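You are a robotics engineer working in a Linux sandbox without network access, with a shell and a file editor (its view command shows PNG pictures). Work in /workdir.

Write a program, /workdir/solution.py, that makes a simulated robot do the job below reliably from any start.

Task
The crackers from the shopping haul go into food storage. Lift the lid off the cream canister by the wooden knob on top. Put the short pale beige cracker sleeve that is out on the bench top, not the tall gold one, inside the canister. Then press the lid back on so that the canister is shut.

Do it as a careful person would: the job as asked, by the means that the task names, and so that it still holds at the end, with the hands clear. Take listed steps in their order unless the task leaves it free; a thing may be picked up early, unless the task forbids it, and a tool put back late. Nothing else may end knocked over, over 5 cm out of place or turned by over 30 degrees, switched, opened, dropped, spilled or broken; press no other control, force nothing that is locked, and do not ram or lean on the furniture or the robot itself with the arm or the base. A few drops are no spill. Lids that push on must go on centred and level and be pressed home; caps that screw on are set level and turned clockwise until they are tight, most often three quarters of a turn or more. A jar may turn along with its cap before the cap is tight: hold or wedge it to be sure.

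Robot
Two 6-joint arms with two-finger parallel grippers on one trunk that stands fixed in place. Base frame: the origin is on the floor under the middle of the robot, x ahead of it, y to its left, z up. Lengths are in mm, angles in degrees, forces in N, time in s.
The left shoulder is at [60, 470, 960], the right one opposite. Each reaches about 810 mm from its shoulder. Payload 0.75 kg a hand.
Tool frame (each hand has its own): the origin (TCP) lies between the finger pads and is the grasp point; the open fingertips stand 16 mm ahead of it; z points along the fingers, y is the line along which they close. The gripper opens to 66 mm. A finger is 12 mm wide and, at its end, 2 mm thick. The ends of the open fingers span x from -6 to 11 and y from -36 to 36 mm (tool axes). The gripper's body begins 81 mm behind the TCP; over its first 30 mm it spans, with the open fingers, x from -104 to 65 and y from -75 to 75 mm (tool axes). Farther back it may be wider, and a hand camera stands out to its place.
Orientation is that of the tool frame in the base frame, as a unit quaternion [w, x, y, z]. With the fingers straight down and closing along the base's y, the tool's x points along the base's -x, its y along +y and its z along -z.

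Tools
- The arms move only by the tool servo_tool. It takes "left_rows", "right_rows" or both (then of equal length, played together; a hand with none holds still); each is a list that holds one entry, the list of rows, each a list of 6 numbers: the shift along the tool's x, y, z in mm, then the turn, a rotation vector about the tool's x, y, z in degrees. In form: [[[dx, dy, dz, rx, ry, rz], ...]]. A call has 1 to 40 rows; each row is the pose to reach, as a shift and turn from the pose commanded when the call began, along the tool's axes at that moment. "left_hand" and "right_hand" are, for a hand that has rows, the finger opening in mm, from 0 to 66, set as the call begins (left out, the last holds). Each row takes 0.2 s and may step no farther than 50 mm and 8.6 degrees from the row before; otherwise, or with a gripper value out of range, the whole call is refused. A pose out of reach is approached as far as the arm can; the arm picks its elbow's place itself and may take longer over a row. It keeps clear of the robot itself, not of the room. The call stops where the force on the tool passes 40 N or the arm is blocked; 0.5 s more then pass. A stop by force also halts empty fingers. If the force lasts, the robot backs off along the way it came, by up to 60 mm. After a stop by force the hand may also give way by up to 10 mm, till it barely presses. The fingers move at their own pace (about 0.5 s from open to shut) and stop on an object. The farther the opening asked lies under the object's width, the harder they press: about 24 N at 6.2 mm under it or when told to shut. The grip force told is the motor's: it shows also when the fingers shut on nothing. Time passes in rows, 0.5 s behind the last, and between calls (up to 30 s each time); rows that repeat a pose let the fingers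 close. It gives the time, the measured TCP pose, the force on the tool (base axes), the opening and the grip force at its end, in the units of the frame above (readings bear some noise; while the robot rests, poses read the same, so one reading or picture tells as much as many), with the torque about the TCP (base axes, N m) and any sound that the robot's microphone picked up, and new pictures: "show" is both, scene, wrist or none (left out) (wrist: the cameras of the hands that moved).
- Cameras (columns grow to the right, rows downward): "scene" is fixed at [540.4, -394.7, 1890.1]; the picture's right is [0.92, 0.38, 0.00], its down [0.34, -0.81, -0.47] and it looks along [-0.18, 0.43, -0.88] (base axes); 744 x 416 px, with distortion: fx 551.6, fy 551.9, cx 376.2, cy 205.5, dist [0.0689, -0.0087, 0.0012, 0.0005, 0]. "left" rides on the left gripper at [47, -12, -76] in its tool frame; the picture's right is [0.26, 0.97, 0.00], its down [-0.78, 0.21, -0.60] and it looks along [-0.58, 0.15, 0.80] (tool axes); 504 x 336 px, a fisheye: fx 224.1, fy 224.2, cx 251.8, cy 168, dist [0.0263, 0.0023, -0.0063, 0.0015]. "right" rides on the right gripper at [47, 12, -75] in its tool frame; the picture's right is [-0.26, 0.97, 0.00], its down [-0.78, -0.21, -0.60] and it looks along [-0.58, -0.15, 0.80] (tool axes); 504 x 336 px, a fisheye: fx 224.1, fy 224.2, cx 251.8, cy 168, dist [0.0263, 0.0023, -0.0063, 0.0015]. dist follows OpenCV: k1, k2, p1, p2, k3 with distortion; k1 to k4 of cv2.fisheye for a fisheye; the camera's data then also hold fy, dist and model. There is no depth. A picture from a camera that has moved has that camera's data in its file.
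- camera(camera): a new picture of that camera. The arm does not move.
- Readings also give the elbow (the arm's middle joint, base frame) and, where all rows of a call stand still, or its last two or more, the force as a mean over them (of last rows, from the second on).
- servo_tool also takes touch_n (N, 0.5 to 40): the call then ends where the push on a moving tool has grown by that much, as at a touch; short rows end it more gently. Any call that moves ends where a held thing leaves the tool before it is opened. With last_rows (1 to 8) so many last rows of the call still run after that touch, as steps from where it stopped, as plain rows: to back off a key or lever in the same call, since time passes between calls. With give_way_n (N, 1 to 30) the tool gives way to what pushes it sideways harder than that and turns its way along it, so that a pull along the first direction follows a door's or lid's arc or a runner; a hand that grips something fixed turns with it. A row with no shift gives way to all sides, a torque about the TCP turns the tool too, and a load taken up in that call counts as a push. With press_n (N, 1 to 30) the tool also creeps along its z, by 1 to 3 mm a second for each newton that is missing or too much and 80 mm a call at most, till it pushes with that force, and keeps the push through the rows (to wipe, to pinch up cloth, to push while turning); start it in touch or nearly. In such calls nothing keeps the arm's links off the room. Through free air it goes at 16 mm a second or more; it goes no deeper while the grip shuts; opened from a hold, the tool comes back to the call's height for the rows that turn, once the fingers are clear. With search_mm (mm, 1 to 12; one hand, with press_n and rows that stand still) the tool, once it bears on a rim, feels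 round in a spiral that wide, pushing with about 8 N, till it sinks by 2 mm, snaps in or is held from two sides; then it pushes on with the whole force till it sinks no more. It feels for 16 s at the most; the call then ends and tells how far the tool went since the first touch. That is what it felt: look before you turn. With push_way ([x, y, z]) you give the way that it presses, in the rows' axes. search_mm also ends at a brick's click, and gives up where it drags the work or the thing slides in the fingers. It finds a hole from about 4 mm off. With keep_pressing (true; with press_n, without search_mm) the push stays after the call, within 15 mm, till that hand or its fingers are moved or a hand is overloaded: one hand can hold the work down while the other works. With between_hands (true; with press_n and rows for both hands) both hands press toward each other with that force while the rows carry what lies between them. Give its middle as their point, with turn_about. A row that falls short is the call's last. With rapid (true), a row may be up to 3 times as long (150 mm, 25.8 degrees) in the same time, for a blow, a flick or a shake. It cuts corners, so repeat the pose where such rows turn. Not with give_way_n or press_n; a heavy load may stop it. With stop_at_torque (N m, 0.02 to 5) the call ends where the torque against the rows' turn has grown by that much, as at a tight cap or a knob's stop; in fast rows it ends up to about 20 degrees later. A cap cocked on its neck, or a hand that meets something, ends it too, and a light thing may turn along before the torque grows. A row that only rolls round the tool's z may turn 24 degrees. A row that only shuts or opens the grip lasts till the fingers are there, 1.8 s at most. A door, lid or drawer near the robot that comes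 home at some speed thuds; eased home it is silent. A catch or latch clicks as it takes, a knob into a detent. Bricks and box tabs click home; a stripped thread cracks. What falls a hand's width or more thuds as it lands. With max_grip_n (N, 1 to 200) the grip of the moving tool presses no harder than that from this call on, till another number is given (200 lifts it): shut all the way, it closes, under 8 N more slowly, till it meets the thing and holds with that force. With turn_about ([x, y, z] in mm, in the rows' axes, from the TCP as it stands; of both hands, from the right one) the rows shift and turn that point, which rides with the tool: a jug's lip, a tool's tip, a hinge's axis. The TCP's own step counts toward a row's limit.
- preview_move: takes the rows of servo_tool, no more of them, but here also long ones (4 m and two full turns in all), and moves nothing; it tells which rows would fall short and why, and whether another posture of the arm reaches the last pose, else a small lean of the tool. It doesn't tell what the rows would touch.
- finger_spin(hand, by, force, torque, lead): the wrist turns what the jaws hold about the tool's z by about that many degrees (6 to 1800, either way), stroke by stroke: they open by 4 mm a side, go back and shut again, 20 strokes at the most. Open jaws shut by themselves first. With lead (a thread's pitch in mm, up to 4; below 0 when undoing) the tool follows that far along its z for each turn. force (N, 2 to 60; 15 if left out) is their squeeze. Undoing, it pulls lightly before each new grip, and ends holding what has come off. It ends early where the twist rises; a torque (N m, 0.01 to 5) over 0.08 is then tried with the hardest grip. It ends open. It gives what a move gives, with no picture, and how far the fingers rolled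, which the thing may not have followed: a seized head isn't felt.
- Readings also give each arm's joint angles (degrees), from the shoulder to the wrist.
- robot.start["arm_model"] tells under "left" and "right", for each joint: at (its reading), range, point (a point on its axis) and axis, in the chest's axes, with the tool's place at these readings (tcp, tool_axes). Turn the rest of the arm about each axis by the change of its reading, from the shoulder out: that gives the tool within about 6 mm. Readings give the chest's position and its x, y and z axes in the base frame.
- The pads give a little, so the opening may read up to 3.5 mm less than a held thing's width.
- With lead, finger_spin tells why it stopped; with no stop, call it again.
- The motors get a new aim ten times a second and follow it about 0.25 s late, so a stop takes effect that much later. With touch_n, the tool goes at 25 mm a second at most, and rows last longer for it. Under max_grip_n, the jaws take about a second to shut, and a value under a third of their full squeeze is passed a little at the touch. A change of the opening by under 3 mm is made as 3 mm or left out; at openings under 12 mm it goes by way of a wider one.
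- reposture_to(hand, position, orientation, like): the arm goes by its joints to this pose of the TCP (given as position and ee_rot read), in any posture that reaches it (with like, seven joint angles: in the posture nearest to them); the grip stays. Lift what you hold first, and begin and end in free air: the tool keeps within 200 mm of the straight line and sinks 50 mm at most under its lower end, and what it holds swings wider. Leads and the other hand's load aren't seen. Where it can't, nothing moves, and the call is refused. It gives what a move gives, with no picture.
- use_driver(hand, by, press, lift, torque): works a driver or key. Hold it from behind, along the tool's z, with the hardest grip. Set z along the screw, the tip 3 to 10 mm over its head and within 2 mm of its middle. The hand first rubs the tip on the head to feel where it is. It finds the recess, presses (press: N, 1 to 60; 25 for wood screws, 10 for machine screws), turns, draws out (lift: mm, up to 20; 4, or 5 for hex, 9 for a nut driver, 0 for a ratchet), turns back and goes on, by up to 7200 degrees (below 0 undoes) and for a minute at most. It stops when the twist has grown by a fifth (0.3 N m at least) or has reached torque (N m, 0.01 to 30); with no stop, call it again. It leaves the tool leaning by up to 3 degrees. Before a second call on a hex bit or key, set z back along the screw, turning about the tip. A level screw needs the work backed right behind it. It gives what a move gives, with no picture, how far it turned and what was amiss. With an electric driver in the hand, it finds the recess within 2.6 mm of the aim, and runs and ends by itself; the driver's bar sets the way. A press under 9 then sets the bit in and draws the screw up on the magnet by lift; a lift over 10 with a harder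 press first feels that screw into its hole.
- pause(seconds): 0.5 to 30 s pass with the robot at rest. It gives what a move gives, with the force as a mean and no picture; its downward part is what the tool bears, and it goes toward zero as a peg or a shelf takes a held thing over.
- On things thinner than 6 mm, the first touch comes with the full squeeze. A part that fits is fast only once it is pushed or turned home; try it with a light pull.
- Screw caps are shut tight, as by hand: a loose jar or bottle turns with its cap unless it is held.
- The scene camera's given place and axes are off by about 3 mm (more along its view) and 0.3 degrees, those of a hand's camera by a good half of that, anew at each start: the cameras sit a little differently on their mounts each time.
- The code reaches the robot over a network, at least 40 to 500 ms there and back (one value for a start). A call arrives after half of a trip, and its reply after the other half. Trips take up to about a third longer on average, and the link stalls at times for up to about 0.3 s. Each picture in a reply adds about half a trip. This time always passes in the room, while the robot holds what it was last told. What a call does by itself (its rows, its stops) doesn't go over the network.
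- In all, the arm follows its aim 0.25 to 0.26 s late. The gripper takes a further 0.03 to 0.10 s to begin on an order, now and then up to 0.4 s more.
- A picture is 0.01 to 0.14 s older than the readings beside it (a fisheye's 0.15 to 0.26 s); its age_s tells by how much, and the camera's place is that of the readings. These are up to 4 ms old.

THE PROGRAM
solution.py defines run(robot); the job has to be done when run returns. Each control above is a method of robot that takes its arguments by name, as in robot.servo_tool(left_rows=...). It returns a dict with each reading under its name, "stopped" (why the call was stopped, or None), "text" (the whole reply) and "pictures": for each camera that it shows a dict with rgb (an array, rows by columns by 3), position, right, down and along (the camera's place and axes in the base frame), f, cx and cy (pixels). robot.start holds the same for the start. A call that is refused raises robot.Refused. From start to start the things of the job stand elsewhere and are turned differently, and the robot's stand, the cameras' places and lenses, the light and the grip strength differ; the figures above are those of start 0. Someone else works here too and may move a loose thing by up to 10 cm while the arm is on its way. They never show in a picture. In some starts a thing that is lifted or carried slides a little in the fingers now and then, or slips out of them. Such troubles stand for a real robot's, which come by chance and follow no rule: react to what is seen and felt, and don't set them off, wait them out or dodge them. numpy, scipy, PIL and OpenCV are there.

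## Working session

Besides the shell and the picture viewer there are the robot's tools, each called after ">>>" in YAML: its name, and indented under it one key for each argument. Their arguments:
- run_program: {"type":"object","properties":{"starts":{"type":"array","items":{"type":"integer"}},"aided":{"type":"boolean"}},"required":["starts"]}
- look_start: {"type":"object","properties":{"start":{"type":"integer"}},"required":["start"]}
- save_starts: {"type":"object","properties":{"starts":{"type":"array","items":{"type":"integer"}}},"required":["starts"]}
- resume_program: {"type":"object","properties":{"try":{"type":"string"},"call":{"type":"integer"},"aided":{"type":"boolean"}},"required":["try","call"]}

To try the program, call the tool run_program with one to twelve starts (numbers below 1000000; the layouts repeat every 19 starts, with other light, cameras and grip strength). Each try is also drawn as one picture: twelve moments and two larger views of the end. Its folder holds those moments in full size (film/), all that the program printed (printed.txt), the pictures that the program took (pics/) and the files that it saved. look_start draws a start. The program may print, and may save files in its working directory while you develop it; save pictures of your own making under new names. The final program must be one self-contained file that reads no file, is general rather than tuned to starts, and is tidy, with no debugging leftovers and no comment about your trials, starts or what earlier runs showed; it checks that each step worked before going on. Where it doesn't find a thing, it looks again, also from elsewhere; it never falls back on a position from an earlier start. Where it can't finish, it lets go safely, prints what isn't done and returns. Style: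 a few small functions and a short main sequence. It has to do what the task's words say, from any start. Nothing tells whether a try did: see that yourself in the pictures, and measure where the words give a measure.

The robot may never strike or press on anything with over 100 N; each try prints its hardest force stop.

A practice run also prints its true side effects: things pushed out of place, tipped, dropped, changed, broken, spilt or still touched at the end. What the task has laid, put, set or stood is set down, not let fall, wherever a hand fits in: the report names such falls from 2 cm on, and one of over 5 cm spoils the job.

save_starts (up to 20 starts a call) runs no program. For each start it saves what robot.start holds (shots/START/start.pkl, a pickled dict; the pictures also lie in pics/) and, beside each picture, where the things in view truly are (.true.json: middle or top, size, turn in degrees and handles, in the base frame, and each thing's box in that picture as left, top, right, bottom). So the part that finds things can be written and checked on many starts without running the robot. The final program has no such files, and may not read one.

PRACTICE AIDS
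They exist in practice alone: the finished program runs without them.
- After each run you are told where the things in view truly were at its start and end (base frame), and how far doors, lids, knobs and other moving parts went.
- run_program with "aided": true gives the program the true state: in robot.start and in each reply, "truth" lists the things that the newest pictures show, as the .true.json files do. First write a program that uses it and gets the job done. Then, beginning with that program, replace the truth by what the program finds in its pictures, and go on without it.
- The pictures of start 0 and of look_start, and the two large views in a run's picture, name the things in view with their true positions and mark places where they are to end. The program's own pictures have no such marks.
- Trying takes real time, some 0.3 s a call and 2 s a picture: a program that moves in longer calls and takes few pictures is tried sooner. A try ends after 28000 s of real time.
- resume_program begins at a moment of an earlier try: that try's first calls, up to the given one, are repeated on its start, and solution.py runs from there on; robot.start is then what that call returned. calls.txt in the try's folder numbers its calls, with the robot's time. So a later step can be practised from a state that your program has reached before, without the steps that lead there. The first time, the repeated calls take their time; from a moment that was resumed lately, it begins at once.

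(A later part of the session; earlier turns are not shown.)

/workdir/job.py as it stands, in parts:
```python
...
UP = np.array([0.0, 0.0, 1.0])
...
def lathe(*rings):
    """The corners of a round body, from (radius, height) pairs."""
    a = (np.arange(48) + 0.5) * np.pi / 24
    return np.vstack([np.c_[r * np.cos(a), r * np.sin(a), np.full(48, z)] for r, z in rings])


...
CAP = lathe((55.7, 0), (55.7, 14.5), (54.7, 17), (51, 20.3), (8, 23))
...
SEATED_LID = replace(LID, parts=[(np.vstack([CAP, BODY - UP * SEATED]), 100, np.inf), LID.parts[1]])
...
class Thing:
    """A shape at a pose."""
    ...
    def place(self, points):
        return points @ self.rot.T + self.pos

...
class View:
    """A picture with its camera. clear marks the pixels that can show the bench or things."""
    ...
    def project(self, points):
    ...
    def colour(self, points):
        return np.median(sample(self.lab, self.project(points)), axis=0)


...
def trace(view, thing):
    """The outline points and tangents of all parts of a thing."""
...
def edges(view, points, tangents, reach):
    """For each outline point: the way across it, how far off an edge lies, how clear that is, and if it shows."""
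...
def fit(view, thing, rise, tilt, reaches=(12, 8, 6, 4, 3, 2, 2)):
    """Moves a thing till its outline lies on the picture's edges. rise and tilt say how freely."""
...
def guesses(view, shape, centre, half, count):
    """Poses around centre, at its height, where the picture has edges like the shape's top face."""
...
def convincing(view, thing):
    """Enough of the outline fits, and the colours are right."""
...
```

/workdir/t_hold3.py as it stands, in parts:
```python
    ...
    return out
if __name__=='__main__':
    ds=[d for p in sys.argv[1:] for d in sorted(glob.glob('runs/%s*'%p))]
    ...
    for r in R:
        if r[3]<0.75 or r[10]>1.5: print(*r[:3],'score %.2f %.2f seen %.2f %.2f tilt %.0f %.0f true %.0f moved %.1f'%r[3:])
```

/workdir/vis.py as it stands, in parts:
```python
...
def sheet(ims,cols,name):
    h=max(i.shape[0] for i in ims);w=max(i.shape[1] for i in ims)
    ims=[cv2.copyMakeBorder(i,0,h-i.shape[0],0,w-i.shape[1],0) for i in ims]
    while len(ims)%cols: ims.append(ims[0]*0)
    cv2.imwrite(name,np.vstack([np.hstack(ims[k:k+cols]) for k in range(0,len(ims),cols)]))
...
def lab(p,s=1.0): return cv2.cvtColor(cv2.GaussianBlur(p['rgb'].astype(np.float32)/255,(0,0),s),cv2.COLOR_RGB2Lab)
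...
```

View /workdir/runs/030_start106/film.png

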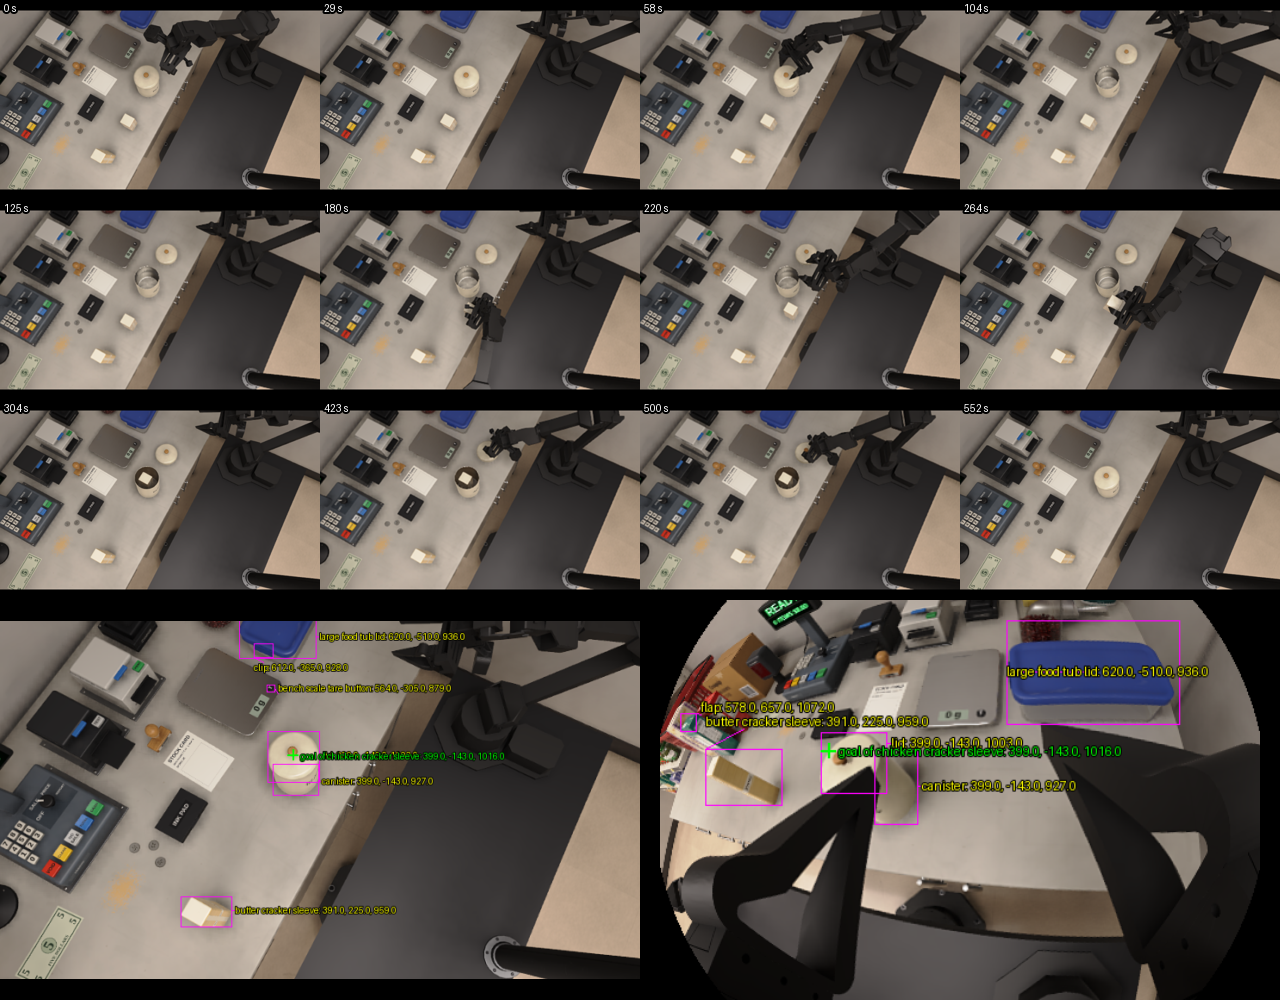

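```bash
cd /workdir && cat pics.py; ls runs/030_start106/pics | grep png | tr '\n' ' '; echo; sed -n 125,229p runs/030_start106/calls.txt | awk '{printf "%s:%s:%s  ", $1,$2,substr($4,1,3)}'
```

```text
import sys,pickle,cv2
from vis import sheet
L=pickle.load(open(sys.argv[1]+'/log.pkl','rb'));ims=[]
idx=[int(x) for x in sys.argv[3:]] or range(len(L))
for i in idx:
    for c,p in (L[i].get('pictures') or {}).items():
        im=p['rgb'][:,:,::-1].copy()
        if c=='scene': im=cv2.resize(im,(504,282))
        cv2.putText(im,f'{i} {c}',(5,20),0,.6,(0,0,255),2);ims.append(im)
sheet(ims,int(sys.argv[2]),'view/a.png')
000_left.png 000_right.png 000_scene.png 008_scene.png 010_left.png 013_right.png 018_right.png 020_right.png 024_right.png 026_right.png 030_right.png 036_right.png 047_scene.png 049_left.png 052_right.png 053_scene.png 055_left.png 058_right.png 062_left.png 065_left.png 068_left.png 070_left.png 074_left.png 078_left.png 089_scene.png 091_left.png 093_right.png 097_right.png 100_right.png 102_right.png 106_right.png 109_right.png 112_right.png 114_right.png 117_right.png 121_scene.png 122_right.png 124_right.png 127_right.png 136_scene.png 138_left.png 140_right.png 141_scene.png 143_left.png 145_right.png 149_right.png 153_right.png 155_right.png 159_right.png 161_right.png 163_right.png 165_right.png 167_right.png 170_right.png 178_scene.png 180_left.png 182_right.png 185_right.png 188_right.png 191_right.png 194_right.png 197_right.png 200_right.png 203_right.png 206_right.png 214_scene.png 216_left.png 218_right.png 221_right.png 226_right.png 229_right.png 232_right.png 234_right.png 236_right.png 239_right.png 242_right.png 244_scene.png 245_right.png 247_right.png 253_right.png 261_scene.png 263_left.png 265_right.png 
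125:330.7:cam  126:332.3:ser  127:332.4:cam  128:335.6:ser  129:340.9:ser  130:341.1:cam  131:347.8:ser  132:347.9:cam  133:350.0:ser  134:350.1:cam  135:352.5:ser  136:352.7:cam  137:354.1:ser  138:354.2:cam  139:356.2:ser  140:358.1:ser  141:358.2:cam  142:362.0:ser  143:364.1:ser  144:366.8:ser  145:368.6:ser  146:373.1:ser  147:376.6:ser  148:376.9:cam  149:379.9:ser  150:380.0:cam  151:383.4:ser  152:383.6:cam  153:393.9:ser  154:395.9:ser  155:396.1:cam  156:399.7:ser  157:399.9:cam  158:401.5:ser  159:402.7:ser  160:402.9:cam  161:406.3:ser  162:412.2:ser  163:412.3:cam  164:418.9:ser  165:420.1:ser  166:420.3:cam  167:422.7:ser  168:422.9:cam  169:425.3:ser  170:426.6:ser  171:426.7:cam  172:428.5:ser  173:430.4:ser  174:430.6:cam  175:433.4:ser  176:435.7:ser  177:438.4:ser  178:440.2:ser  179:445.7:ser  180:449.8:ser  181:450.0:cam  182:452.9:ser  183:453.1:cam  184:456.5:ser  185:456.7:cam  186:467.1:ser  187:469.1:ser  188:469.3:cam  189:473.4:ser  190:474.7:ser  191:475.9:ser  192:476.1:cam  193:477.9:ser  194:479.4:ser  195:479.6:cam  196:483.0:ser  197:488.4:ser  198:488.6:cam  199:495.1:ser  200:495.2:cam  201:497.2:ser  202:497.4:cam  203:499.8:ser  204:499.9:cam  205:501.7:ser  206:503.7:ser  207:503.8:cam  208:509.6:ser  209:509.8:cam  210:510.2:cam  211:517.2:ser  212:517.4:cam  213:519.6:ser  214:520.8:ser  215:522.1:ser  216:523.3:ser  217:526.3:ser  218:526.4:cam  219:528.4:ser  220:530.3:ser  221:532.5:ser  222:534.4:ser  223:537.1:ser  224:545.4:ser  225:545.5:cam  226:548.5:ser  227:548.6:cam  228:551.9:ser  229:552.0:cam  
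```

```bash
cd /workdir && python -c "
import cv2
from vis import sheet
ims=[]
for n in (167,170,203,206,239,242):
    im=cv2.imread('runs/030_start106/pics/%03d_right.png'%n)
    im=cv2.resize(im[20:230,120:400],None,fx=1.5,fy=1.5,interpolation=cv2.INTER_CUBIC)
    cv2.putText(im,str(n),(5,20),0,.6,(0,0,255),2);ims.append(im)
sheet([ims[i] for i in (0,2,4,1,3,5)],3,'view/a.png')
"
```

```text
(no output)
```

View /workdir/view/a.png

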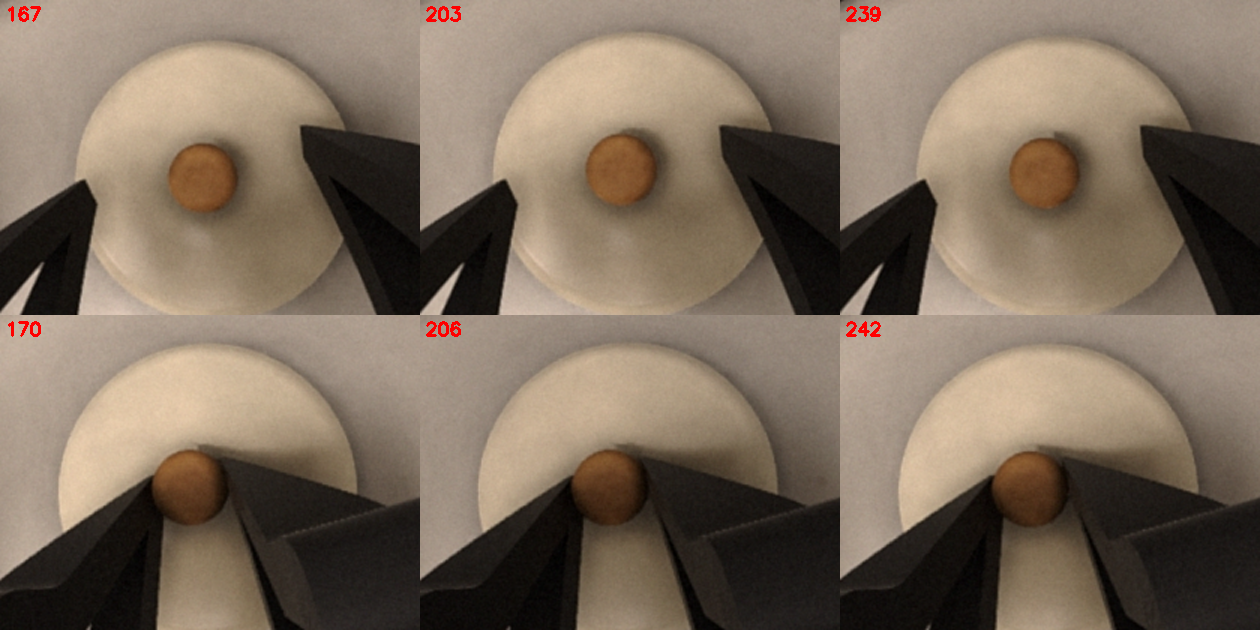

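>>> run_program:
  starts: [117,118,119,120,121,122,123,2024,5150,77777,314159,901234]

```text
start 117: the program ran to its end; ended at 962 s after 192 calls; force stops 0; side effects: none; picture: runs/031_start117/film.png
truly, at the start (base frame, mm): canister middle [551.0, -95.0, 927.0], turned -90.0 degrees; chicken cracker sleeve middle [531.0, 105.0, 920.0], turned -90.0 degrees; lid middle [551.0, -95.0, 1003.0], turned -90.0 degrees; butter cracker sleeve middle [541.0, 275.0, 959.0], turned -90.0 degrees
truly, at the end (base frame, mm): canister middle [551.0, -95.0, 927.0], turned -90.0 degrees; chicken cracker sleeve middle [531.0, 105.0, 920.0], turned -90.0 degrees; butter cracker sleeve middle [541.0, 275.0, 959.0], turned -90.0 degrees; lid middle [551.0, -95.0, 1003.0], turned -90.0 degrees
truly, parts that move: clip turns from 0 (shut) to 100 (open) degrees: 0 at the start, 0 to 0 on the way, 0 at the end; ink pad lid turns from 0 (shut) to 180 (open) degrees: -0 at the start, -0 to -0 on the way, -0 at the end; bench scale tare button slides from 0 (shut) to 2 (open) mm: -0 at the start, -0 to -0 on the way, -0 at the end
Starting over: the lid is not where it was
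Starting over: the lid is not where it was
Starting over: the lid is not where it was
Starting over: the lid is not where it was
Starting over: the lid is not where it was
Starting over: the lid is not where it was
Starting over: the lid is not where it was
Starting over: the lid is not where it was
Not done: taking the lid off, putting the sleeve in, pressing the lid on - the lid is not where it was

start 118: the program ran to its end; ended at 436 s after 165 calls; force stops 0; side effects: none; picture: runs/031_start118/film.png
truly, at the start (base frame, mm): canister middle [401.0, -95.0, 927.0], turned -90.0 degrees; chicken cracker sleeve middle [381.0, 105.0, 920.0], turned -90.0 degrees; lid middle [401.0, -95.0, 1003.0], turned -90.0 degrees; butter cracker sleeve middle [391.0, 275.0, 959.0], turned -90.0 degrees; flap middle [578.0, 706.0, 1072.0], turned to -0.0 degrees (shut 0.0, open 170.0); butter cracker box middle [578.0, 706.0, 966.0], turned 84.0 degrees; flap middle [668.0, 677.0, 1050.0], turned to -0.0 degrees (shut 0.0, open 170.0); cash drawer middle [417.0, 470.0, 749.0], slid to 0.0 (shut 0.0, open 270.0)
truly, at the end (base frame, mm): canister middle [402.0, -91.0, 927.0], turned -92.0 degrees; butter cracker sleeve middle [391.0, 275.0, 959.0], turned -90.0 degrees; lid middle [402.0, -91.0, 1003.0], turned -90.0 degrees; clip middle [612.0, -315.0, 928.0], turned to 0.0 degrees (shut 0.0, open 100.0); large food tub lid middle [620.0, -460.0, 936.0], turned -87.0 degrees; bench scale tare button middle [564.0, -255.0, 879.0], slid to -0.0 (shut 0.0, open 2.0)
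truly, parts that move: flap turns from 0 (shut) to 170 (open) degrees: -0 at the start, -0 to -0 on the way, -0 at the end; flap turns from 0 (shut) to 170 (open) degrees: -0 at the start, -0 to -0 on the way, -0 at the end; cash drawer slides from 0 (shut) to 270 (open) mm: 0 at the start, 0 to 0 on the way, 0 at the end; flap turns from 0 (shut) to 170 (open) degrees: -0 at the start, -0 to -0 on the way, -0 at the end; clip turns from 0 (shut) to 100 (open) degrees: 0 at the start, 0 to 0 on the way, 0 at the end; bench scale tare button slides from 0 (shut) to 2 (open) mm: -0 at the start, -0 to -0 on the way, -0 at the end; ink pad lid turns from 0 (shut) to 180 (open) degrees: -0 at the start, -0 to -0 on the way, -0 at the end; right bench cupboard door turns from 0 (shut) to 108 (open) degrees: 0 at the start, 0 to 0 on the way, 0 at the end

start 119: the program ran to its end; ended at 422 s after 168 calls; force stops 0; side effects: none; picture: runs/031_start119/film.png
truly, at the start (base frame, mm): canister middle [451.0, -95.0, 927.0], turned -90.0 degrees; chicken cracker sleeve middle [431.0, 105.0, 920.0], turned -90.0 degrees; lid middle [451.0, -95.0, 1003.0], turned -90.0 degrees; butter cracker sleeve middle [441.0, 275.0, 959.0], turned -90.0 degrees; flap middle [628.0, 706.0, 1072.0], turned to -0.0 degrees (shut 0.0, open 170.0)
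truly, at the end (base frame, mm): canister middle [451.0, -93.0, 927.0], turned -90.0 degrees; butter cracker sleeve middle [441.0, 275.0, 959.0], turned -90.0 degrees; lid middle [451.0, -93.0, 1003.0], turned -90.0 degrees
truly, parts that move: flap turns from 0 (shut) to 170 (open) degrees: -0 at the start, -0 to -0 on the way, -0 at the end; bench scale tare button slides from 0 (shut) to 2 (open) mm: -0 at the start, -0 to -0 on the way, -0 at the end; clip turns from 0 (shut) to 100 (open) degrees: 0 at the start, 0 to 0 on the way, 0 at the end; ink pad lid turns from 0 (shut) to 180 (open) degrees: -0 at the start, -0 to -0 on the way, -0 at the end; print key slides from 0 (shut) to 3 (open) mm: -0 at the start, -0 to -0 on the way, -0 at the end; right bench cupboard door turns from 0 (shut) to 108 (open) degrees: 0 at the start, 0 to 0 on the way, 0 at the end; cash key slides from 0 (shut) to 3 (open) mm: -0 at the start, -0 to -0 on the way, -0 at the end; total key slides from 0 (shut) to 3 (open) mm: -0 at the start, -0 to -0 on the way, -0 at the end

start 120: the program ran to its end; ended at 424 s after 159 calls; force stops 0; side effects: none; picture: runs/031_start120/film.png
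truly, at the start (base frame, mm): canister middle [401.0, -145.0, 927.0], turned -90.0 degrees; chicken cracker sleeve middle [381.0, 55.0, 920.0], turned -90.0 degrees; lid middle [401.0, -145.0, 1003.0], turned -90.0 degrees; butter cracker sleeve middle [391.0, 225.0, 959.0], turned -90.0 degrees; flap middle [578.0, 657.0, 1072.0], turned to -0.0 degrees (shut 0.0, open 170.0); butter cracker box middle [578.0, 657.0, 966.0], turned 84.0 degrees; flap middle [668.0, 627.0, 1050.0], turned to -0.0 degrees (shut 0.0, open 170.0); bench scale tare button middle [564.0, -305.0, 879.0], slid to -0.0 (shut 0.0, open 2.0); cash drawer middle [417.0, 420.0, 749.0], slid to 0.0 (shut 0.0, open 270.0); clip middle [612.0, -365.0, 928.0], turned to 0.0 degrees (shut 0.0, open 100.0)
truly, at the end (base frame, mm): canister middle [401.0, -151.0, 927.0], turned -90.0 degrees; butter cracker sleeve middle [391.0, 225.0, 959.0], turned -90.0 degrees; lid middle [401.0, -151.0, 1003.0], turned -90.0 degrees; clip middle [612.0, -365.0, 928.0], turned to 0.0 degrees (shut 0.0, open 100.0); flap middle [578.0, 657.0, 1072.0], turned to -0.0 degrees (shut 0.0, open 170.0); bench scale tare button middle [564.0, -305.0, 879.0], slid to -0.0 (shut 0.0, open 2.0); large food tub lid middle [620.0, -510.0, 936.0], turned -87.0 degrees
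truly, parts that move: flap turns from 0 (shut) to 170 (open) degrees: -0 at the start, -0 to -0 on the way, -0 at the end; flap turns from 0 (shut) to 170 (open) degrees: -0 at the start, -0 to -0 on the way, -0 at the end; bench scale tare button slides from 0 (shut) to 2 (open) mm: -0 at the start, -0 to -0 on the way, -0 at the end; cash drawer slides from 0 (shut) to 270 (open) mm: 0 at the start, 0 to 0 on the way, 0 at the end; clip turns from 0 (shut) to 100 (open) degrees: 0 at the start, 0 to 0 on the way, 0 at the end; flap turns from 0 (shut) to 170 (open) degrees: -0 at the start, -0 to -0 on the way, -0 at the end; ink pad lid turns from 0 (shut) to 180 (open) degrees: -0 at the start, -0 to -0 on the way, -0 at the end; cash key slides from 0 (shut) to 3 (open) mm: -0 at the start, -0 to -0 on the way, -0 at the end

start 121: the program ran to its end; ended at 428 s after 167 calls; force stops 0; side effects: none; picture: runs/031_start121/film.png
truly, at the start (base frame, mm): canister middle [501.0, -45.0, 927.0], turned -90.0 degrees; chicken cracker sleeve middle [481.0, 155.0, 920.0], turned -90.0 degrees; lid middle [501.0, -45.0, 1003.0], turned -90.0 degrees; butter cracker sleeve middle [491.0, 325.0, 959.0], turned -90.0 degrees
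truly, at the end (base frame, mm): canister middle [501.0, -46.0, 927.0], turned -91.0 degrees; butter cracker sleeve middle [491.0, 325.0, 959.0], turned -90.0 degrees; lid middle [501.0, -46.0, 1003.0], turned -91.0 degrees
truly, parts that move: bench scale tare button slides from 0 (shut) to 2 (open) mm: -0 at the start, -0 to -0 on the way, -0 at the end; clip turns from 0 (shut) to 100 (open) degrees: 0 at the start, 0 to 0 on the way, 0 at the end; ink pad lid turns from 0 (shut) to 180 (open) degrees: -0 at the start, -0 to -0 on the way, -0 at the end; print key slides from 0 (shut) to 3 (open) mm: -0 at the start, -0 to -0 on the way, -0 at the end; right bench cupboard door turns from 0 (shut) to 108 (open) degrees: 0 at the start, 0 to 0 on the way, 0 at the end; cash key slides from 0 (shut) to 3 (open) mm: -0 at the start, -0 to -0 on the way, -0 at the end; total key slides from 0 (shut) to 3 (open) mm: -0 at the start, -0 to -0 on the way, -0 at the end; no sale key slides from 0 (shut) to 3 (open) mm: -0 at the start, -0 to -0 on the way, -0 at the end

start 122: the program ran to its end; ended at 450 s after 169 calls; force stops 0; side effects: none; picture: runs/031_start122/film.png
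truly, at the start (base frame, mm): canister middle [451.0, -95.0, 927.0], turned -90.0 degrees; chicken cracker sleeve middle [431.0, 105.0, 920.0], turned -90.0 degrees; lid middle [451.0, -95.0, 1003.0], turned -90.0 degrees; butter cracker sleeve middle [441.0, 275.0, 959.0], turned -90.0 degrees; flap middle [628.0, 706.0, 1072.0], turned to -0.0 degrees (shut 0.0, open 170.0)
truly, at the end (base frame, mm): canister middle [451.0, -98.0, 927.0], turned -90.0 degrees; butter cracker sleeve middle [441.0, 275.0, 959.0], turned -90.0 degrees; lid middle [451.0, -98.0, 1003.0], turned -90.0 degrees
truly, parts that move: flap turns from 0 (shut) to 170 (open) degrees: -0 at the start, -0 to -0 on the way, -0 at the end; bench scale tare button slides from 0 (shut) to 2 (open) mm: -0 at the start, -0 to -0 on the way, -0 at the end; clip turns from 0 (shut) to 100 (open) degrees: 0 at the start, 0 to 0 on the way, 0 at the end; ink pad lid turns from 0 (shut) to 180 (open) degrees: -0 at the start, -0 to -0 on the way, -0 at the end; right bench cupboard door turns from 0 (shut) to 108 (open) degrees: 0 at the start, 0 to 0 on the way, 0 at the end; cash key slides from 0 (shut) to 3 (open) mm: -0 at the start, -0 to -0 on the way, -0 at the end; total key slides from 0 (shut) to 3 (open) mm: -0 at the start, -0 to -0 on the way, -0 at the end; no sale key slides from 0 (shut) to 3 (open) mm: -0 at the start, -0 to -0 on the way, -0 at the end

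start 123: the program ran to its end; ended at 462 s after 168 calls; force stops 0; side effects: none; picture: runs/031_start123/film.png
truly, at the start (base frame, mm): canister middle [501.0, -45.0, 927.0], turned -90.0 degrees; chicken cracker sleeve middle [481.0, 155.0, 920.0], turned -90.0 degrees; lid middle [501.0, -45.0, 1003.0], turned -90.0 degrees; butter cracker sleeve middle [491.0, 325.0, 959.0], turned -90.0 degrees
truly, at the end (base frame, mm): canister middle [500.0, -42.0, 927.0], turned -90.0 degrees; butter cracker sleeve middle [491.0, 325.0, 959.0], turned -90.0 degrees; lid middle [500.0, -42.0, 1003.0], turned -90.0 degrees
truly, parts that move: bench scale tare button slides from 0 (shut) to 2 (open) mm: -0 at the start, -0 to -0 on the way, -0 at the end; clip turns from 0 (shut) to 100 (open) degrees: 0 at the start, 0 to 0 on the way, 0 at the end; ink pad lid turns from 0 (shut) to 180 (open) degrees: -0 at the start, -0 to -0 on the way, -0 at the end; right bench cupboard door turns from 0 (shut) to 108 (open) degrees: 0 at the start, 0 to 0 on the way, 0 at the end; cash key slides from 0 (shut) to 3 (open) mm: -0 at the start, -0 to -0 on the way, -0 at the end; total key slides from 0 (shut) to 3 (open) mm: -0 at the start, -0 to -0 on the way, -0 at the end; no sale key slides from 0 (shut) to 3 (open) mm: -0 at the start, -0 to -0 on the way, -0 at the end; print key slides from 0 (shut) to 3 (open) mm: -0 at the start, -0 to -0 on the way, -0 at the end

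start 2024: the program ran to its end; ended at 405 s after 167 calls; force stops 0; side effects: none; picture: runs/031_start2024/film.png
truly, at the start (base frame, mm): canister middle [401.0, -145.0, 927.0], turned -90.0 degrees; chicken cracker sleeve middle [381.0, 55.0, 920.0], turned -90.0 degrees; lid middle [401.0, -145.0, 1003.0], turned -90.0 degrees; butter cracker sleeve middle [391.0, 225.0, 959.0], turned -90.0 degrees; flap middle [578.0, 657.0, 1072.0], turned to -0.0 degrees (shut 0.0, open 170.0); butter cracker box middle [578.0, 657.0, 966.0], turned 84.0 degrees; flap middle [668.0, 627.0, 1050.0], turned to -0.0 degrees (shut 0.0, open 170.0); bench scale tare button middle [564.0, -305.0, 879.0], slid to -0.0 (shut 0.0, open 2.0); clip middle [612.0, -365.0, 928.0], turned to 0.0 degrees (shut 0.0, open 100.0); cash drawer middle [417.0, 420.0, 749.0], slid to 0.0 (shut 0.0, open 270.0)
truly, at the end (base frame, mm): canister middle [403.0, -145.0, 927.0], turned -90.0 degrees; butter cracker sleeve middle [391.0, 225.0, 959.0], turned -90.0 degrees; lid middle [403.0, -145.0, 1003.0], turned -91.0 degrees; flap middle [578.0, 657.0, 1072.0], turned to -0.0 degrees (shut 0.0, open 170.0); clip middle [612.0, -365.0, 928.0], turned to 0.0 degrees (shut 0.0, open 100.0); bench scale tare button middle [564.0, -305.0, 879.0], slid to -0.0 (shut 0.0, open 2.0); large food tub lid middle [620.0, -510.0, 936.0], turned -87.0 degrees
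truly, parts that move: flap turns from 0 (shut) to 170 (open) degrees: -0 at the start, -0 to -0 on the way, -0 at the end; flap turns from 0 (shut) to 170 (open) degrees: -0 at the start, -0 to -0 on the way, -0 at the end; bench scale tare button slides from 0 (shut) to 2 (open) mm: -0 at the start, -0 to -0 on the way, -0 at the end; clip turns from 0 (shut) to 100 (open) degrees: 0 at the start, 0 to 0 on the way, 0 at the end; cash drawer slides from 0 (shut) to 270 (open) mm: 0 at the start, 0 to 0 on the way, 0 at the end; flap turns from 0 (shut) to 170 (open) degrees: -0 at the start, -0 to -0 on the way, -0 at the end; ink pad lid turns from 0 (shut) to 180 (open) degrees: -0 at the start, -0 to -0 on the way, -0 at the end; right bench cupboard door turns from 0 (shut) to 108 (open) degrees: 0 at the start, 0 to 0 on the way, 0 at the end

start 5150: the program ran to its end; ended at 402 s after 171 calls; force stops 0; side effects: none; picture: runs/031_start5150/film.png
truly, at the start (base frame, mm): canister middle [401.0, -45.0, 927.0], turned -90.0 degrees; chicken cracker sleeve middle [381.0, 155.0, 920.0], turned -90.0 degrees; lid middle [401.0, -45.0, 1003.0], turned -90.0 degrees; butter cracker sleeve middle [391.0, 325.0, 959.0], turned -90.0 degrees; large food tub lid middle [620.0, -410.0, 936.0], turned -87.0 degrees; clip middle [628.0, -555.0, 928.0], turned to 0.0 degrees (shut 0.0, open 100.0); large food tub middle [620.0, -410.0, 899.0], turned -87.0 degrees; ink pad lid middle [583.0, 175.0, 876.0], turned to -0.0 degrees (shut 0.0, open 180.0); clip middle [612.0, -265.0, 928.0], turned to 0.0 degrees (shut 0.0, open 100.0); ink pad middle [584.0, 175.0, 865.0], turned -90.0 degrees
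truly, at the end (base frame, mm): canister middle [399.0, -51.0, 927.0], turned -90.0 degrees; butter cracker sleeve middle [391.0, 325.0, 959.0], turned -90.0 degrees; lid middle [399.0, -51.0, 1003.0], turned -90.0 degrees; large food tub lid middle [620.0, -410.0, 936.0], turned -87.0 degrees; coin middle [570.0, 290.0, 861.0], turned 60.0 degrees; clip middle [612.0, -265.0, 928.0], turned to 0.0 degrees (shut 0.0, open 100.0)
truly, parts that move: clip turns from 0 (shut) to 100 (open) degrees: 0 at the start, 0 to 0 on the way, 0 at the end; ink pad lid turns from 0 (shut) to 180 (open) degrees: -0 at the start, -0 to -0 on the way, -0 at the end; clip turns from 0 (shut) to 100 (open) degrees: 0 at the start, 0 to 0 on the way, 0 at the end; bench scale tare button slides from 0 (shut) to 2 (open) mm: -0 at the start, -0 to -0 on the way, -0 at the end; clip turns from 0 (shut) to 100 (open) degrees: 0 at the start, 0 to 0 on the way, 0 at the end; print key slides from 0 (shut) to 3 (open) mm: -0 at the start, -0 to -0 on the way, -0 at the end; cash key slides from 0 (shut) to 3 (open) mm: -0 at the start, -0 to -0 on the way, -0 at the end; total key slides from 0 (shut) to 3 (open) mm: -0 at the start, -0 to -0 on the way, -0 at the end

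start 77777: the program ran to its end; ended at 399 s after 160 calls; force stops 0; side effects: none; picture: runs/031_start77777/film.png
truly, at the start (base frame, mm): canister middle [401.0, -145.0, 927.0], turned -90.0 degrees; chicken cracker sleeve middle [381.0, 55.0, 920.0], turned -90.0 degrees; lid middle [401.0, -145.0, 1003.0], turned -90.0 degrees; butter cracker sleeve middle [391.0, 225.0, 959.0], turned -90.0 degrees; flap middle [578.0, 656.0, 1072.0], turned to -0.0 degrees (shut 0.0, open 170.0); butter cracker box middle [578.0, 656.0, 966.0], turned 84.0 degrees; flap middle [668.0, 627.0, 1050.0], turned to -0.0 degrees (shut 0.0, open 170.0); bench scale tare button middle [564.0, -305.0, 879.0], slid to -0.0 (shut 0.0, open 2.0); clip middle [612.0, -365.0, 928.0], turned to 0.0 degrees (shut 0.0, open 100.0); cash drawer middle [417.0, 420.0, 749.0], slid to 0.0 (shut 0.0, open 270.0)
truly, at the end (base frame, mm): canister middle [400.0, -142.0, 927.0], turned -90.0 degrees; butter cracker sleeve middle [391.0, 225.0, 959.0], turned -90.0 degrees; lid middle [400.0, -142.0, 1003.0], turned -91.0 degrees; flap middle [578.0, 656.0, 1072.0], turned to -0.0 degrees (shut 0.0, open 170.0); clip middle [612.0, -365.0, 928.0], turned to 0.0 degrees (shut 0.0, open 100.0); bench scale tare button middle [564.0, -305.0, 879.0], slid to -0.0 (shut 0.0, open 2.0); large food tub lid middle [620.0, -510.0, 936.0], turned -87.0 degrees
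truly, parts that move: flap turns from 0 (shut) to 170 (open) degrees: -0 at the start, -0 to -0 on the way, -0 at the end; flap turns from 0 (shut) to 170 (open) degrees: -0 at the start, -0 to -0 on the way, -0 at the end; bench scale tare button slides from 0 (shut) to 2 (open) mm: -0 at the start, -0 to -0 on the way, -0 at the end; clip turns from 0 (shut) to 100 (open) degrees: 0 at the start, 0 to 0 on the way, 0 at the end; cash drawer slides from 0 (shut) to 270 (open) mm: 0 at the start, 0 to 0 on the way, 0 at the end; flap turns from 0 (shut) to 170 (open) degrees: -0 at the start, -0 to -0 on the way, -0 at the end; ink pad lid turns from 0 (shut) to 180 (open) degrees: -0 at the start, -0 to -0 on the way, -0 at the end; right bench cupboard door turns from 0 (shut) to 108 (open) degrees: 0 at the start, 0 to 0 on the way, 0 at the end

start 314159: the program ran to its end; ended at 417 s after 164 calls; force stops 0; side effects: none; picture: runs/031_start314159/film.png
truly, at the start (base frame, mm): canister middle [501.0, -45.0, 927.0], turned -90.0 degrees; chicken cracker sleeve middle [481.0, 155.0, 920.0], turned -90.0 degrees; lid middle [501.0, -45.0, 1003.0], turned -90.0 degrees; butter cracker sleeve middle [491.0, 325.0, 959.0], turned -90.0 degrees
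truly, at the end (base frame, mm): canister middle [502.0, -44.0, 927.0], turned -90.0 degrees; butter cracker sleeve middle [491.0, 325.0, 959.0], turned -90.0 degrees; lid middle [502.0, -44.0, 1003.0], turned -91.0 degrees
truly, parts that move: clip turns from 0 (shut) to 100 (open) degrees: 0 at the start, 0 to 0 on the way, 0 at the end; ink pad lid turns from 0 (shut) to 180 (open) degrees: -0 at the start, -0 to -0 on the way, -0 at the end; bench scale tare button slides from 0 (shut) to 2 (open) mm: -0 at the start, -0 to -0 on the way, -0 at the end; print key slides from 0 (shut) to 3 (open) mm: -0 at the start, -0 to -0 on the way, -0 at the end; right bench cupboard door turns from 0 (shut) to 108 (open) degrees: 0 at the start, 0 to 0 on the way, 0 at the end; cash key slides from 0 (shut) to 3 (open) mm: -0 at the start, -0 to -0 on the way, -0 at the end; total key slides from 0 (shut) to 3 (open) mm: -0 at the start, -0 to -0 on the way, -0 at the end; no sale key slides from 0 (shut) to 3 (open) mm: -0 at the start, -0 to -0 on the way, -0 at the end

start 901234: the program ran to its end; ended at 434 s after 178 calls; force stops 0; side effects: none; picture: runs/031_start901234/film.png
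truly, at the start (base frame, mm): canister middle [501.0, -45.0, 927.0], turned -90.0 degrees; chicken cracker sleeve middle [481.0, 155.0, 920.0], turned -90.0 degrees; lid middle [501.0, -45.0, 1003.0], turned -90.0 degrees; butter cracker sleeve middle [491.0, 325.0, 959.0], turned -90.0 degrees
truly, at the end (base frame, mm): canister middle [500.0, -44.0, 927.0], turned -90.0 degrees; butter cracker sleeve middle [491.0, 325.0, 959.0], turned -90.0 degrees; lid middle [500.0, -44.0, 1003.0], turned -91.0 degrees
truly, parts that move: bench scale tare button slides from 0 (shut) to 2 (open) mm: -0 at the start, -0 to -0 on the way, -0 at the end; clip turns from 0 (shut) to 100 (open) degrees: 0 at the start, 0 to 0 on the way, 0 at the end; ink pad lid turns from 0 (shut) to 180 (open) degrees: -0 at the start, -0 to -0 on the way, -0 at the end; print key slides from 0 (shut) to 3 (open) mm: -0 at the start, -0 to -0 on the way, -0 at the end; clip turns from 0 (shut) to 100 (open) degrees: 0 at the start, 0 to 0 on the way, 0 at the end; clip turns from 0 (shut) to 100 (open) degrees: 0 at the start, 0 to 0 on the way, 0 at the end; right bench cupboard door turns from 0 (shut) to 108 (open) degrees: 0 at the start, 0 to 0 on the way, 0 at the end; cash key slides from 0 (shut) to 3 (open) mm: -0 at the start, -0 to -0 on the way, -0 at the end
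```

```bash
cd /workdir && ls runs/031_start117/pics | grep png | head -30 | tr '\n' ' '; cat t_rec2.py; python -c "
import cv2,glob
from vis import sheet
ims=[]
for f in sorted(glob.glob('runs/031_start117/pics/*.png'))[3:15]:
    im=cv2.imread(f)
    im=cv2.resize(im,(420,280) if 'scene' not in f else (420,235))
    cv2.putText(im,f.split('/')[-1],(5,20),0,.6,(0,0,255),2);ims.append(im)
sheet(ims,3,'view/a.png')
"
```

```text
000_left.png 000_right.png 000_scene.png 011_scene.png 013_left.png 016_right.png 019_left.png 026_right.png 032_scene.png 034_left.png 037_right.png 040_left.png 045_right.png 051_left.png 058_right.png 065_right.png 069_scene.png 071_left.png 073_right.png 076_left.png 080_right.png 085_left.png 091_right.png 098_right.png 101_scene.png 103_left.png 105_right.png 107_left.png 111_right.png 116_left.png import sys,glob,json,cv2,numpy as np,job as J
from job import *
np.set_printoptions(precision=0,suppress=True,linewidth=200)
def load(f):
    im=cv2.imread(f);j=json.load(open(f[:-4]+'.json'));j['rgb']=np.ascontiguousarray(im[:,:,::-1]);return j
d=sys.argv[1];P=sorted(glob.glob(d+'/pics/*.png'))
S=[i for i,f in enumerate(P) if 'scene' in f and i>2]
for i in S[int(sys.argv[2]):int(sys.argv[3])]:
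    pics=[load(f) for f in P[i:i+3]];looks=[]
    for p in pics:
        v=View(p)
        if v.on_hand: v.clear=1-cv2.dilate((v.lab[...,0]<36).astype(np.float32),np.ones((7,7)))
        looks.append([t for t in recognise(v) if t.shape is not STOWED])
    print(P[i][-13:],'; '.join('%s %s y%.0f %.2f'%(t.shape.name[:5],t.pos,bearing(t.rot[:,0]),t.score) for t in sort_out(looks,[],[]).values()))
```

View /workdir/view/a.png

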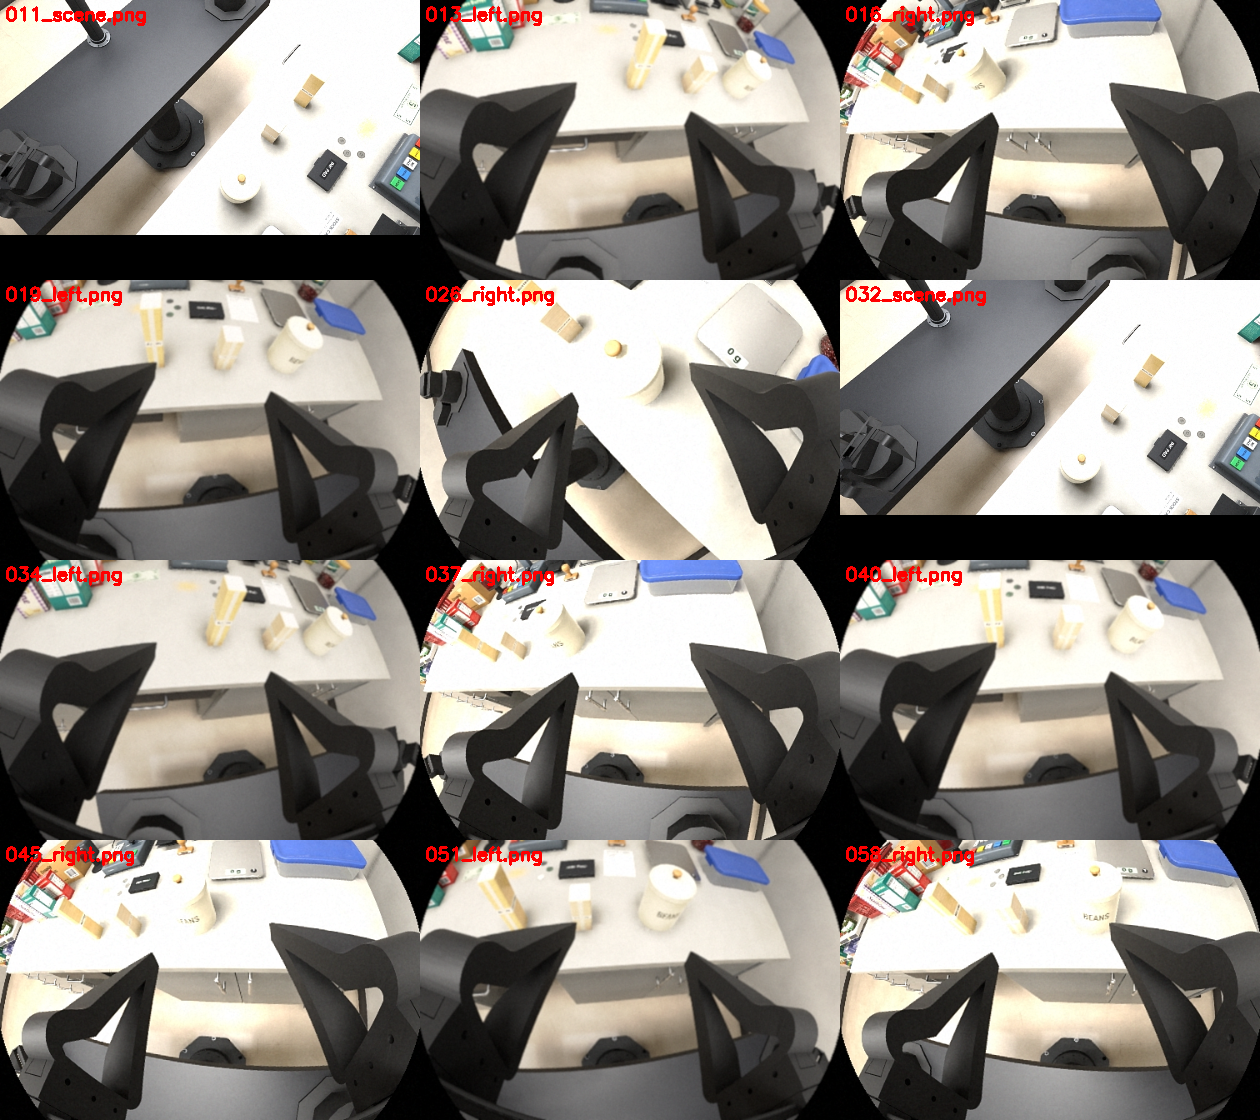

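```bash
cd /workdir && cat > t_117.py <<'E'
import sys,glob,json,cv2,numpy as np,job as J
from job import *
from vis import sheet
np.set_printoptions(precision=1,suppress=True,linewidth=200)
def load(f):
    im=cv2.imread(f);j=json.load(open(f[:-4]+'.json'));j['rgb']=np.ascontiguousarray(im[:,:,::-1]);return j
def draw(v,things,f=3,box=None):
    im=cv2.resize(v.pic['rgb'][:,:,::-1],None,fx=f,fy=f,interpolation=cv2.INTER_CUBIC)
    for t in things:
        p,tg=trace(v,t);n,m,s,seen=edges(v,p,tg,2)
        for u,a,b in zip(v.project(p),s,seen):
            cv2.circle(im,tuple(((u+.5)*f).astype(int)),2,(0,200,0) if a>.5 else (0,0,255) if b else (255,100,0),-1)
    return im
if __name__=='__main__':
  for f in ('026','065'):
    v=View(load('runs/031_start117/pics/%s_right.png'%f))
    v.clear=1-cv2.dilate((v.lab[...,0]<36).astype(np.float32),np.ones((7,7)))
    thing=Thing(SEATED_LID,np.array([551,-95,981.]))
    nearby=[guesses(v,thing.shape,thing.pos+UP*r,135,4) for r in (0,15,-15)]
    fits=[fit(v,g,8,4) for g in sum(nearby,[thing])]
    for t in fits:
        print(t.pos,'%.2f %.2f'%(t.score,t.seen),convincing(v,t),v.colour(t.place(lathe((4,42)))),v.colour(t.place(CAP*[.7,.7,1])))
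    im=draw(v,[max(fits,key=Thing.merit)])
    cv2.imwrite('view/a.png',im[:700,200:1300])
E
python t_117.py
```

```text
[557.1 -93.6 980.9] 0.86 0.57 False [ 98.3 -10.2  33. ] [99.6  0.   0. ]
[557.1 -93.6 981.1] 0.85 0.57 False [ 98.3 -10.2  33. ] [99.6  0.   0. ]
[ 515.8 -232.7  970.9] 0.52 0.42 False [99.4 -0.1  0.1] [99.6  0.  -0. ]
[572.9  24.9 979.5] 0.37 0.42 False [99.7  0.1 -0. ] [99.4  0.   0.1]
[ 688.1 -186.2  976.2] 0.40 0.75 False [96.   0.1  6.2] [96.2  0.   5.8]
[ 577.4    8.1 1001.6] 0.37 0.39 False [99.7  0.  -0. ] [99.5  0.   0.1]
[ 520.2 -229.   984.5] 0.48 0.36 False [99.6 -0.   0. ] [99.7 -0.   0. ]
[556.2 -90.  978.3] 0.73 0.57 False [98.4 -9.1 27.7] [99.6  0.   0. ]
[ 574.9 -120.9  984.4] 0.57 0.44 False [99.7 -0.  -0. ] [99.5 -0.1  0.2]
[557.2 -93.3 980.3] 0.86 0.57 False [ 98.3 -10.2  33. ] [99.6  0.   0. ]
[ 513.  -226.7  962.1] 0.58 0.35 False [99.8 -0.1 -0. ] [99.7  0.   0. ]
[571.7  39.9 963.2] 0.42 0.41 False [99.7  0.2 -0. ] [99.4  0.1  0.2]
[464.7  20.3 969.6] 0.63 0.23 False [99.7  0.   0. ] [99.7  0.   0. ]
[557.  -92.9 981.6] 0.93 0.52 False [ 98.1 -11.1  37.3] [99.6 -0.   0. ]
[557.  -92.9 981.5] 0.94 0.52 False [ 98.1 -11.1  37.3] [99.6 -0.   0. ]
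[ 679.2 -176.5  984.4] 0.41 0.69 False [88.6  0.3  5.9] [89.7  0.1  5.9]
[571.8   6.1 979.9] 0.55 0.31 False [99.7 -0.  -0. ] [99.5  0.   0.2]
[ 484.  -200.1  977.9] 0.53 0.38 False [99.7 -0.1  0.1] [99.6  0.   0. ]
[554.6 -93.2 992.7] 0.70 0.51 False [98.2 -9.5 29.6] [99.7 -0.   0. ]
[571.1   0.6 985.7] 0.50 0.32 False [99.6 -0.1  0. ] [99.5  0.   0.1]
[ 668.  -185.7 1007.4] 0.40 0.68 False [83.3  0.5  6.1] [85.4  0.2  5.9]
[ 660.9 -182.9  996. ] 0.43 0.71 False [86.8  0.4  5.8] [86.2  0.1  5.8]
[557.4 -92.4 980.1] 0.93 0.52 False [ 98.1 -11.1  37.4] [99.6 -0.   0. ]
[570.3  32.1 958.1] 0.26 0.38 False [99.6  0.  -0. ] [99.5  0.   0.2]
[ 506.  -202.2  958.9] 0.64 0.43 False [99.6 -0.2  0.1] [99.6 -0.1  0. ]
[ 503.8 -215.6  953.9] 0.54 0.46 False [99.6  0.  -0. ] [99.6 -0.   0. ]
```

View /workdir/view/a.png

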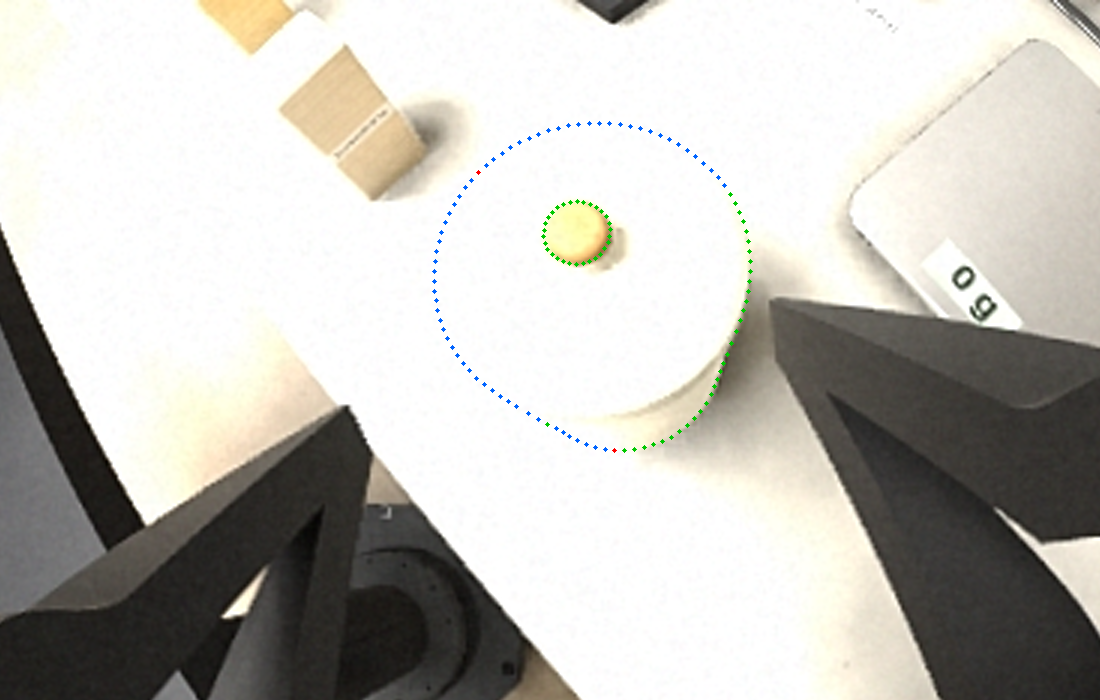

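>>> save_starts:
  starts: [200,201,202,203,204,205,206,207,208,209,210,211,212,213,214,215,216,217,218,219]

```text
shots/200: start.pkl, pics/000_scene.true.json, pics/000_right.true.json, pics/000_left.true.json
shots/201: start.pkl, pics/000_scene.true.json, pics/000_right.true.json, pics/000_left.true.json
shots/202: start.pkl, pics/000_scene.true.json, pics/000_right.true.json, pics/000_left.true.json
shots/203: start.pkl, pics/000_scene.true.json, pics/000_right.true.json, pics/000_left.true.json
shots/204: start.pkl, pics/000_scene.true.json, pics/000_right.true.json, pics/000_left.true.json
shots/205: start.pkl, pics/000_scene.true.json, pics/000_right.true.json, pics/000_left.true.json
shots/206: start.pkl, pics/000_scene.true.json, pics/000_right.true.json, pics/000_left.true.json
shots/207: start.pkl, pics/000_scene.true.json, pics/000_right.true.json, pics/000_left.true.json
shots/208: start.pkl, pics/000_scene.true.json, pics/000_right.true.json, pics/000_left.true.json
shots/209: start.pkl, pics/000_scene.true.json, pics/000_right.true.json, pics/000_left.true.json
shots/210: start.pkl, pics/000_scene.true.json, pics/000_right.true.json, pics/000_left.true.json
shots/211: start.pkl, pics/000_scene.true.json, pics/000_right.true.json, pics/000_left.true.json
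shots/212: start.pkl, pics/000_scene.true.json, pics/000_right.true.json, pics/000_left.true.json
shots/213: start.pkl, pics/000_scene.true.json, pics/000_right.true.json, pics/000_left.true.json
shots/214: start.pkl, pics/000_scene.true.json, pics/000_right.true.json, pics/000_left.true.json
shots/215: start.pkl, pics/000_scene.true.json, pics/000_right.true.json, pics/000_left.true.json
shots/216: start.pkl, pics/000_scene.true.json, pics/000_right.true.json, pics/000_left.true.json
shots/217: start.pkl, pics/000_scene.true.json, pics/000_right.true.json, pics/000_left.true.json
shots/218: start.pkl, pics/000_scene.true.json, pics/000_right.true.json, pics/000_left.true.json
shots/219: start.pkl, pics/000_scene.true.json, pics/000_right.true.json, pics/000_left.true.json
```

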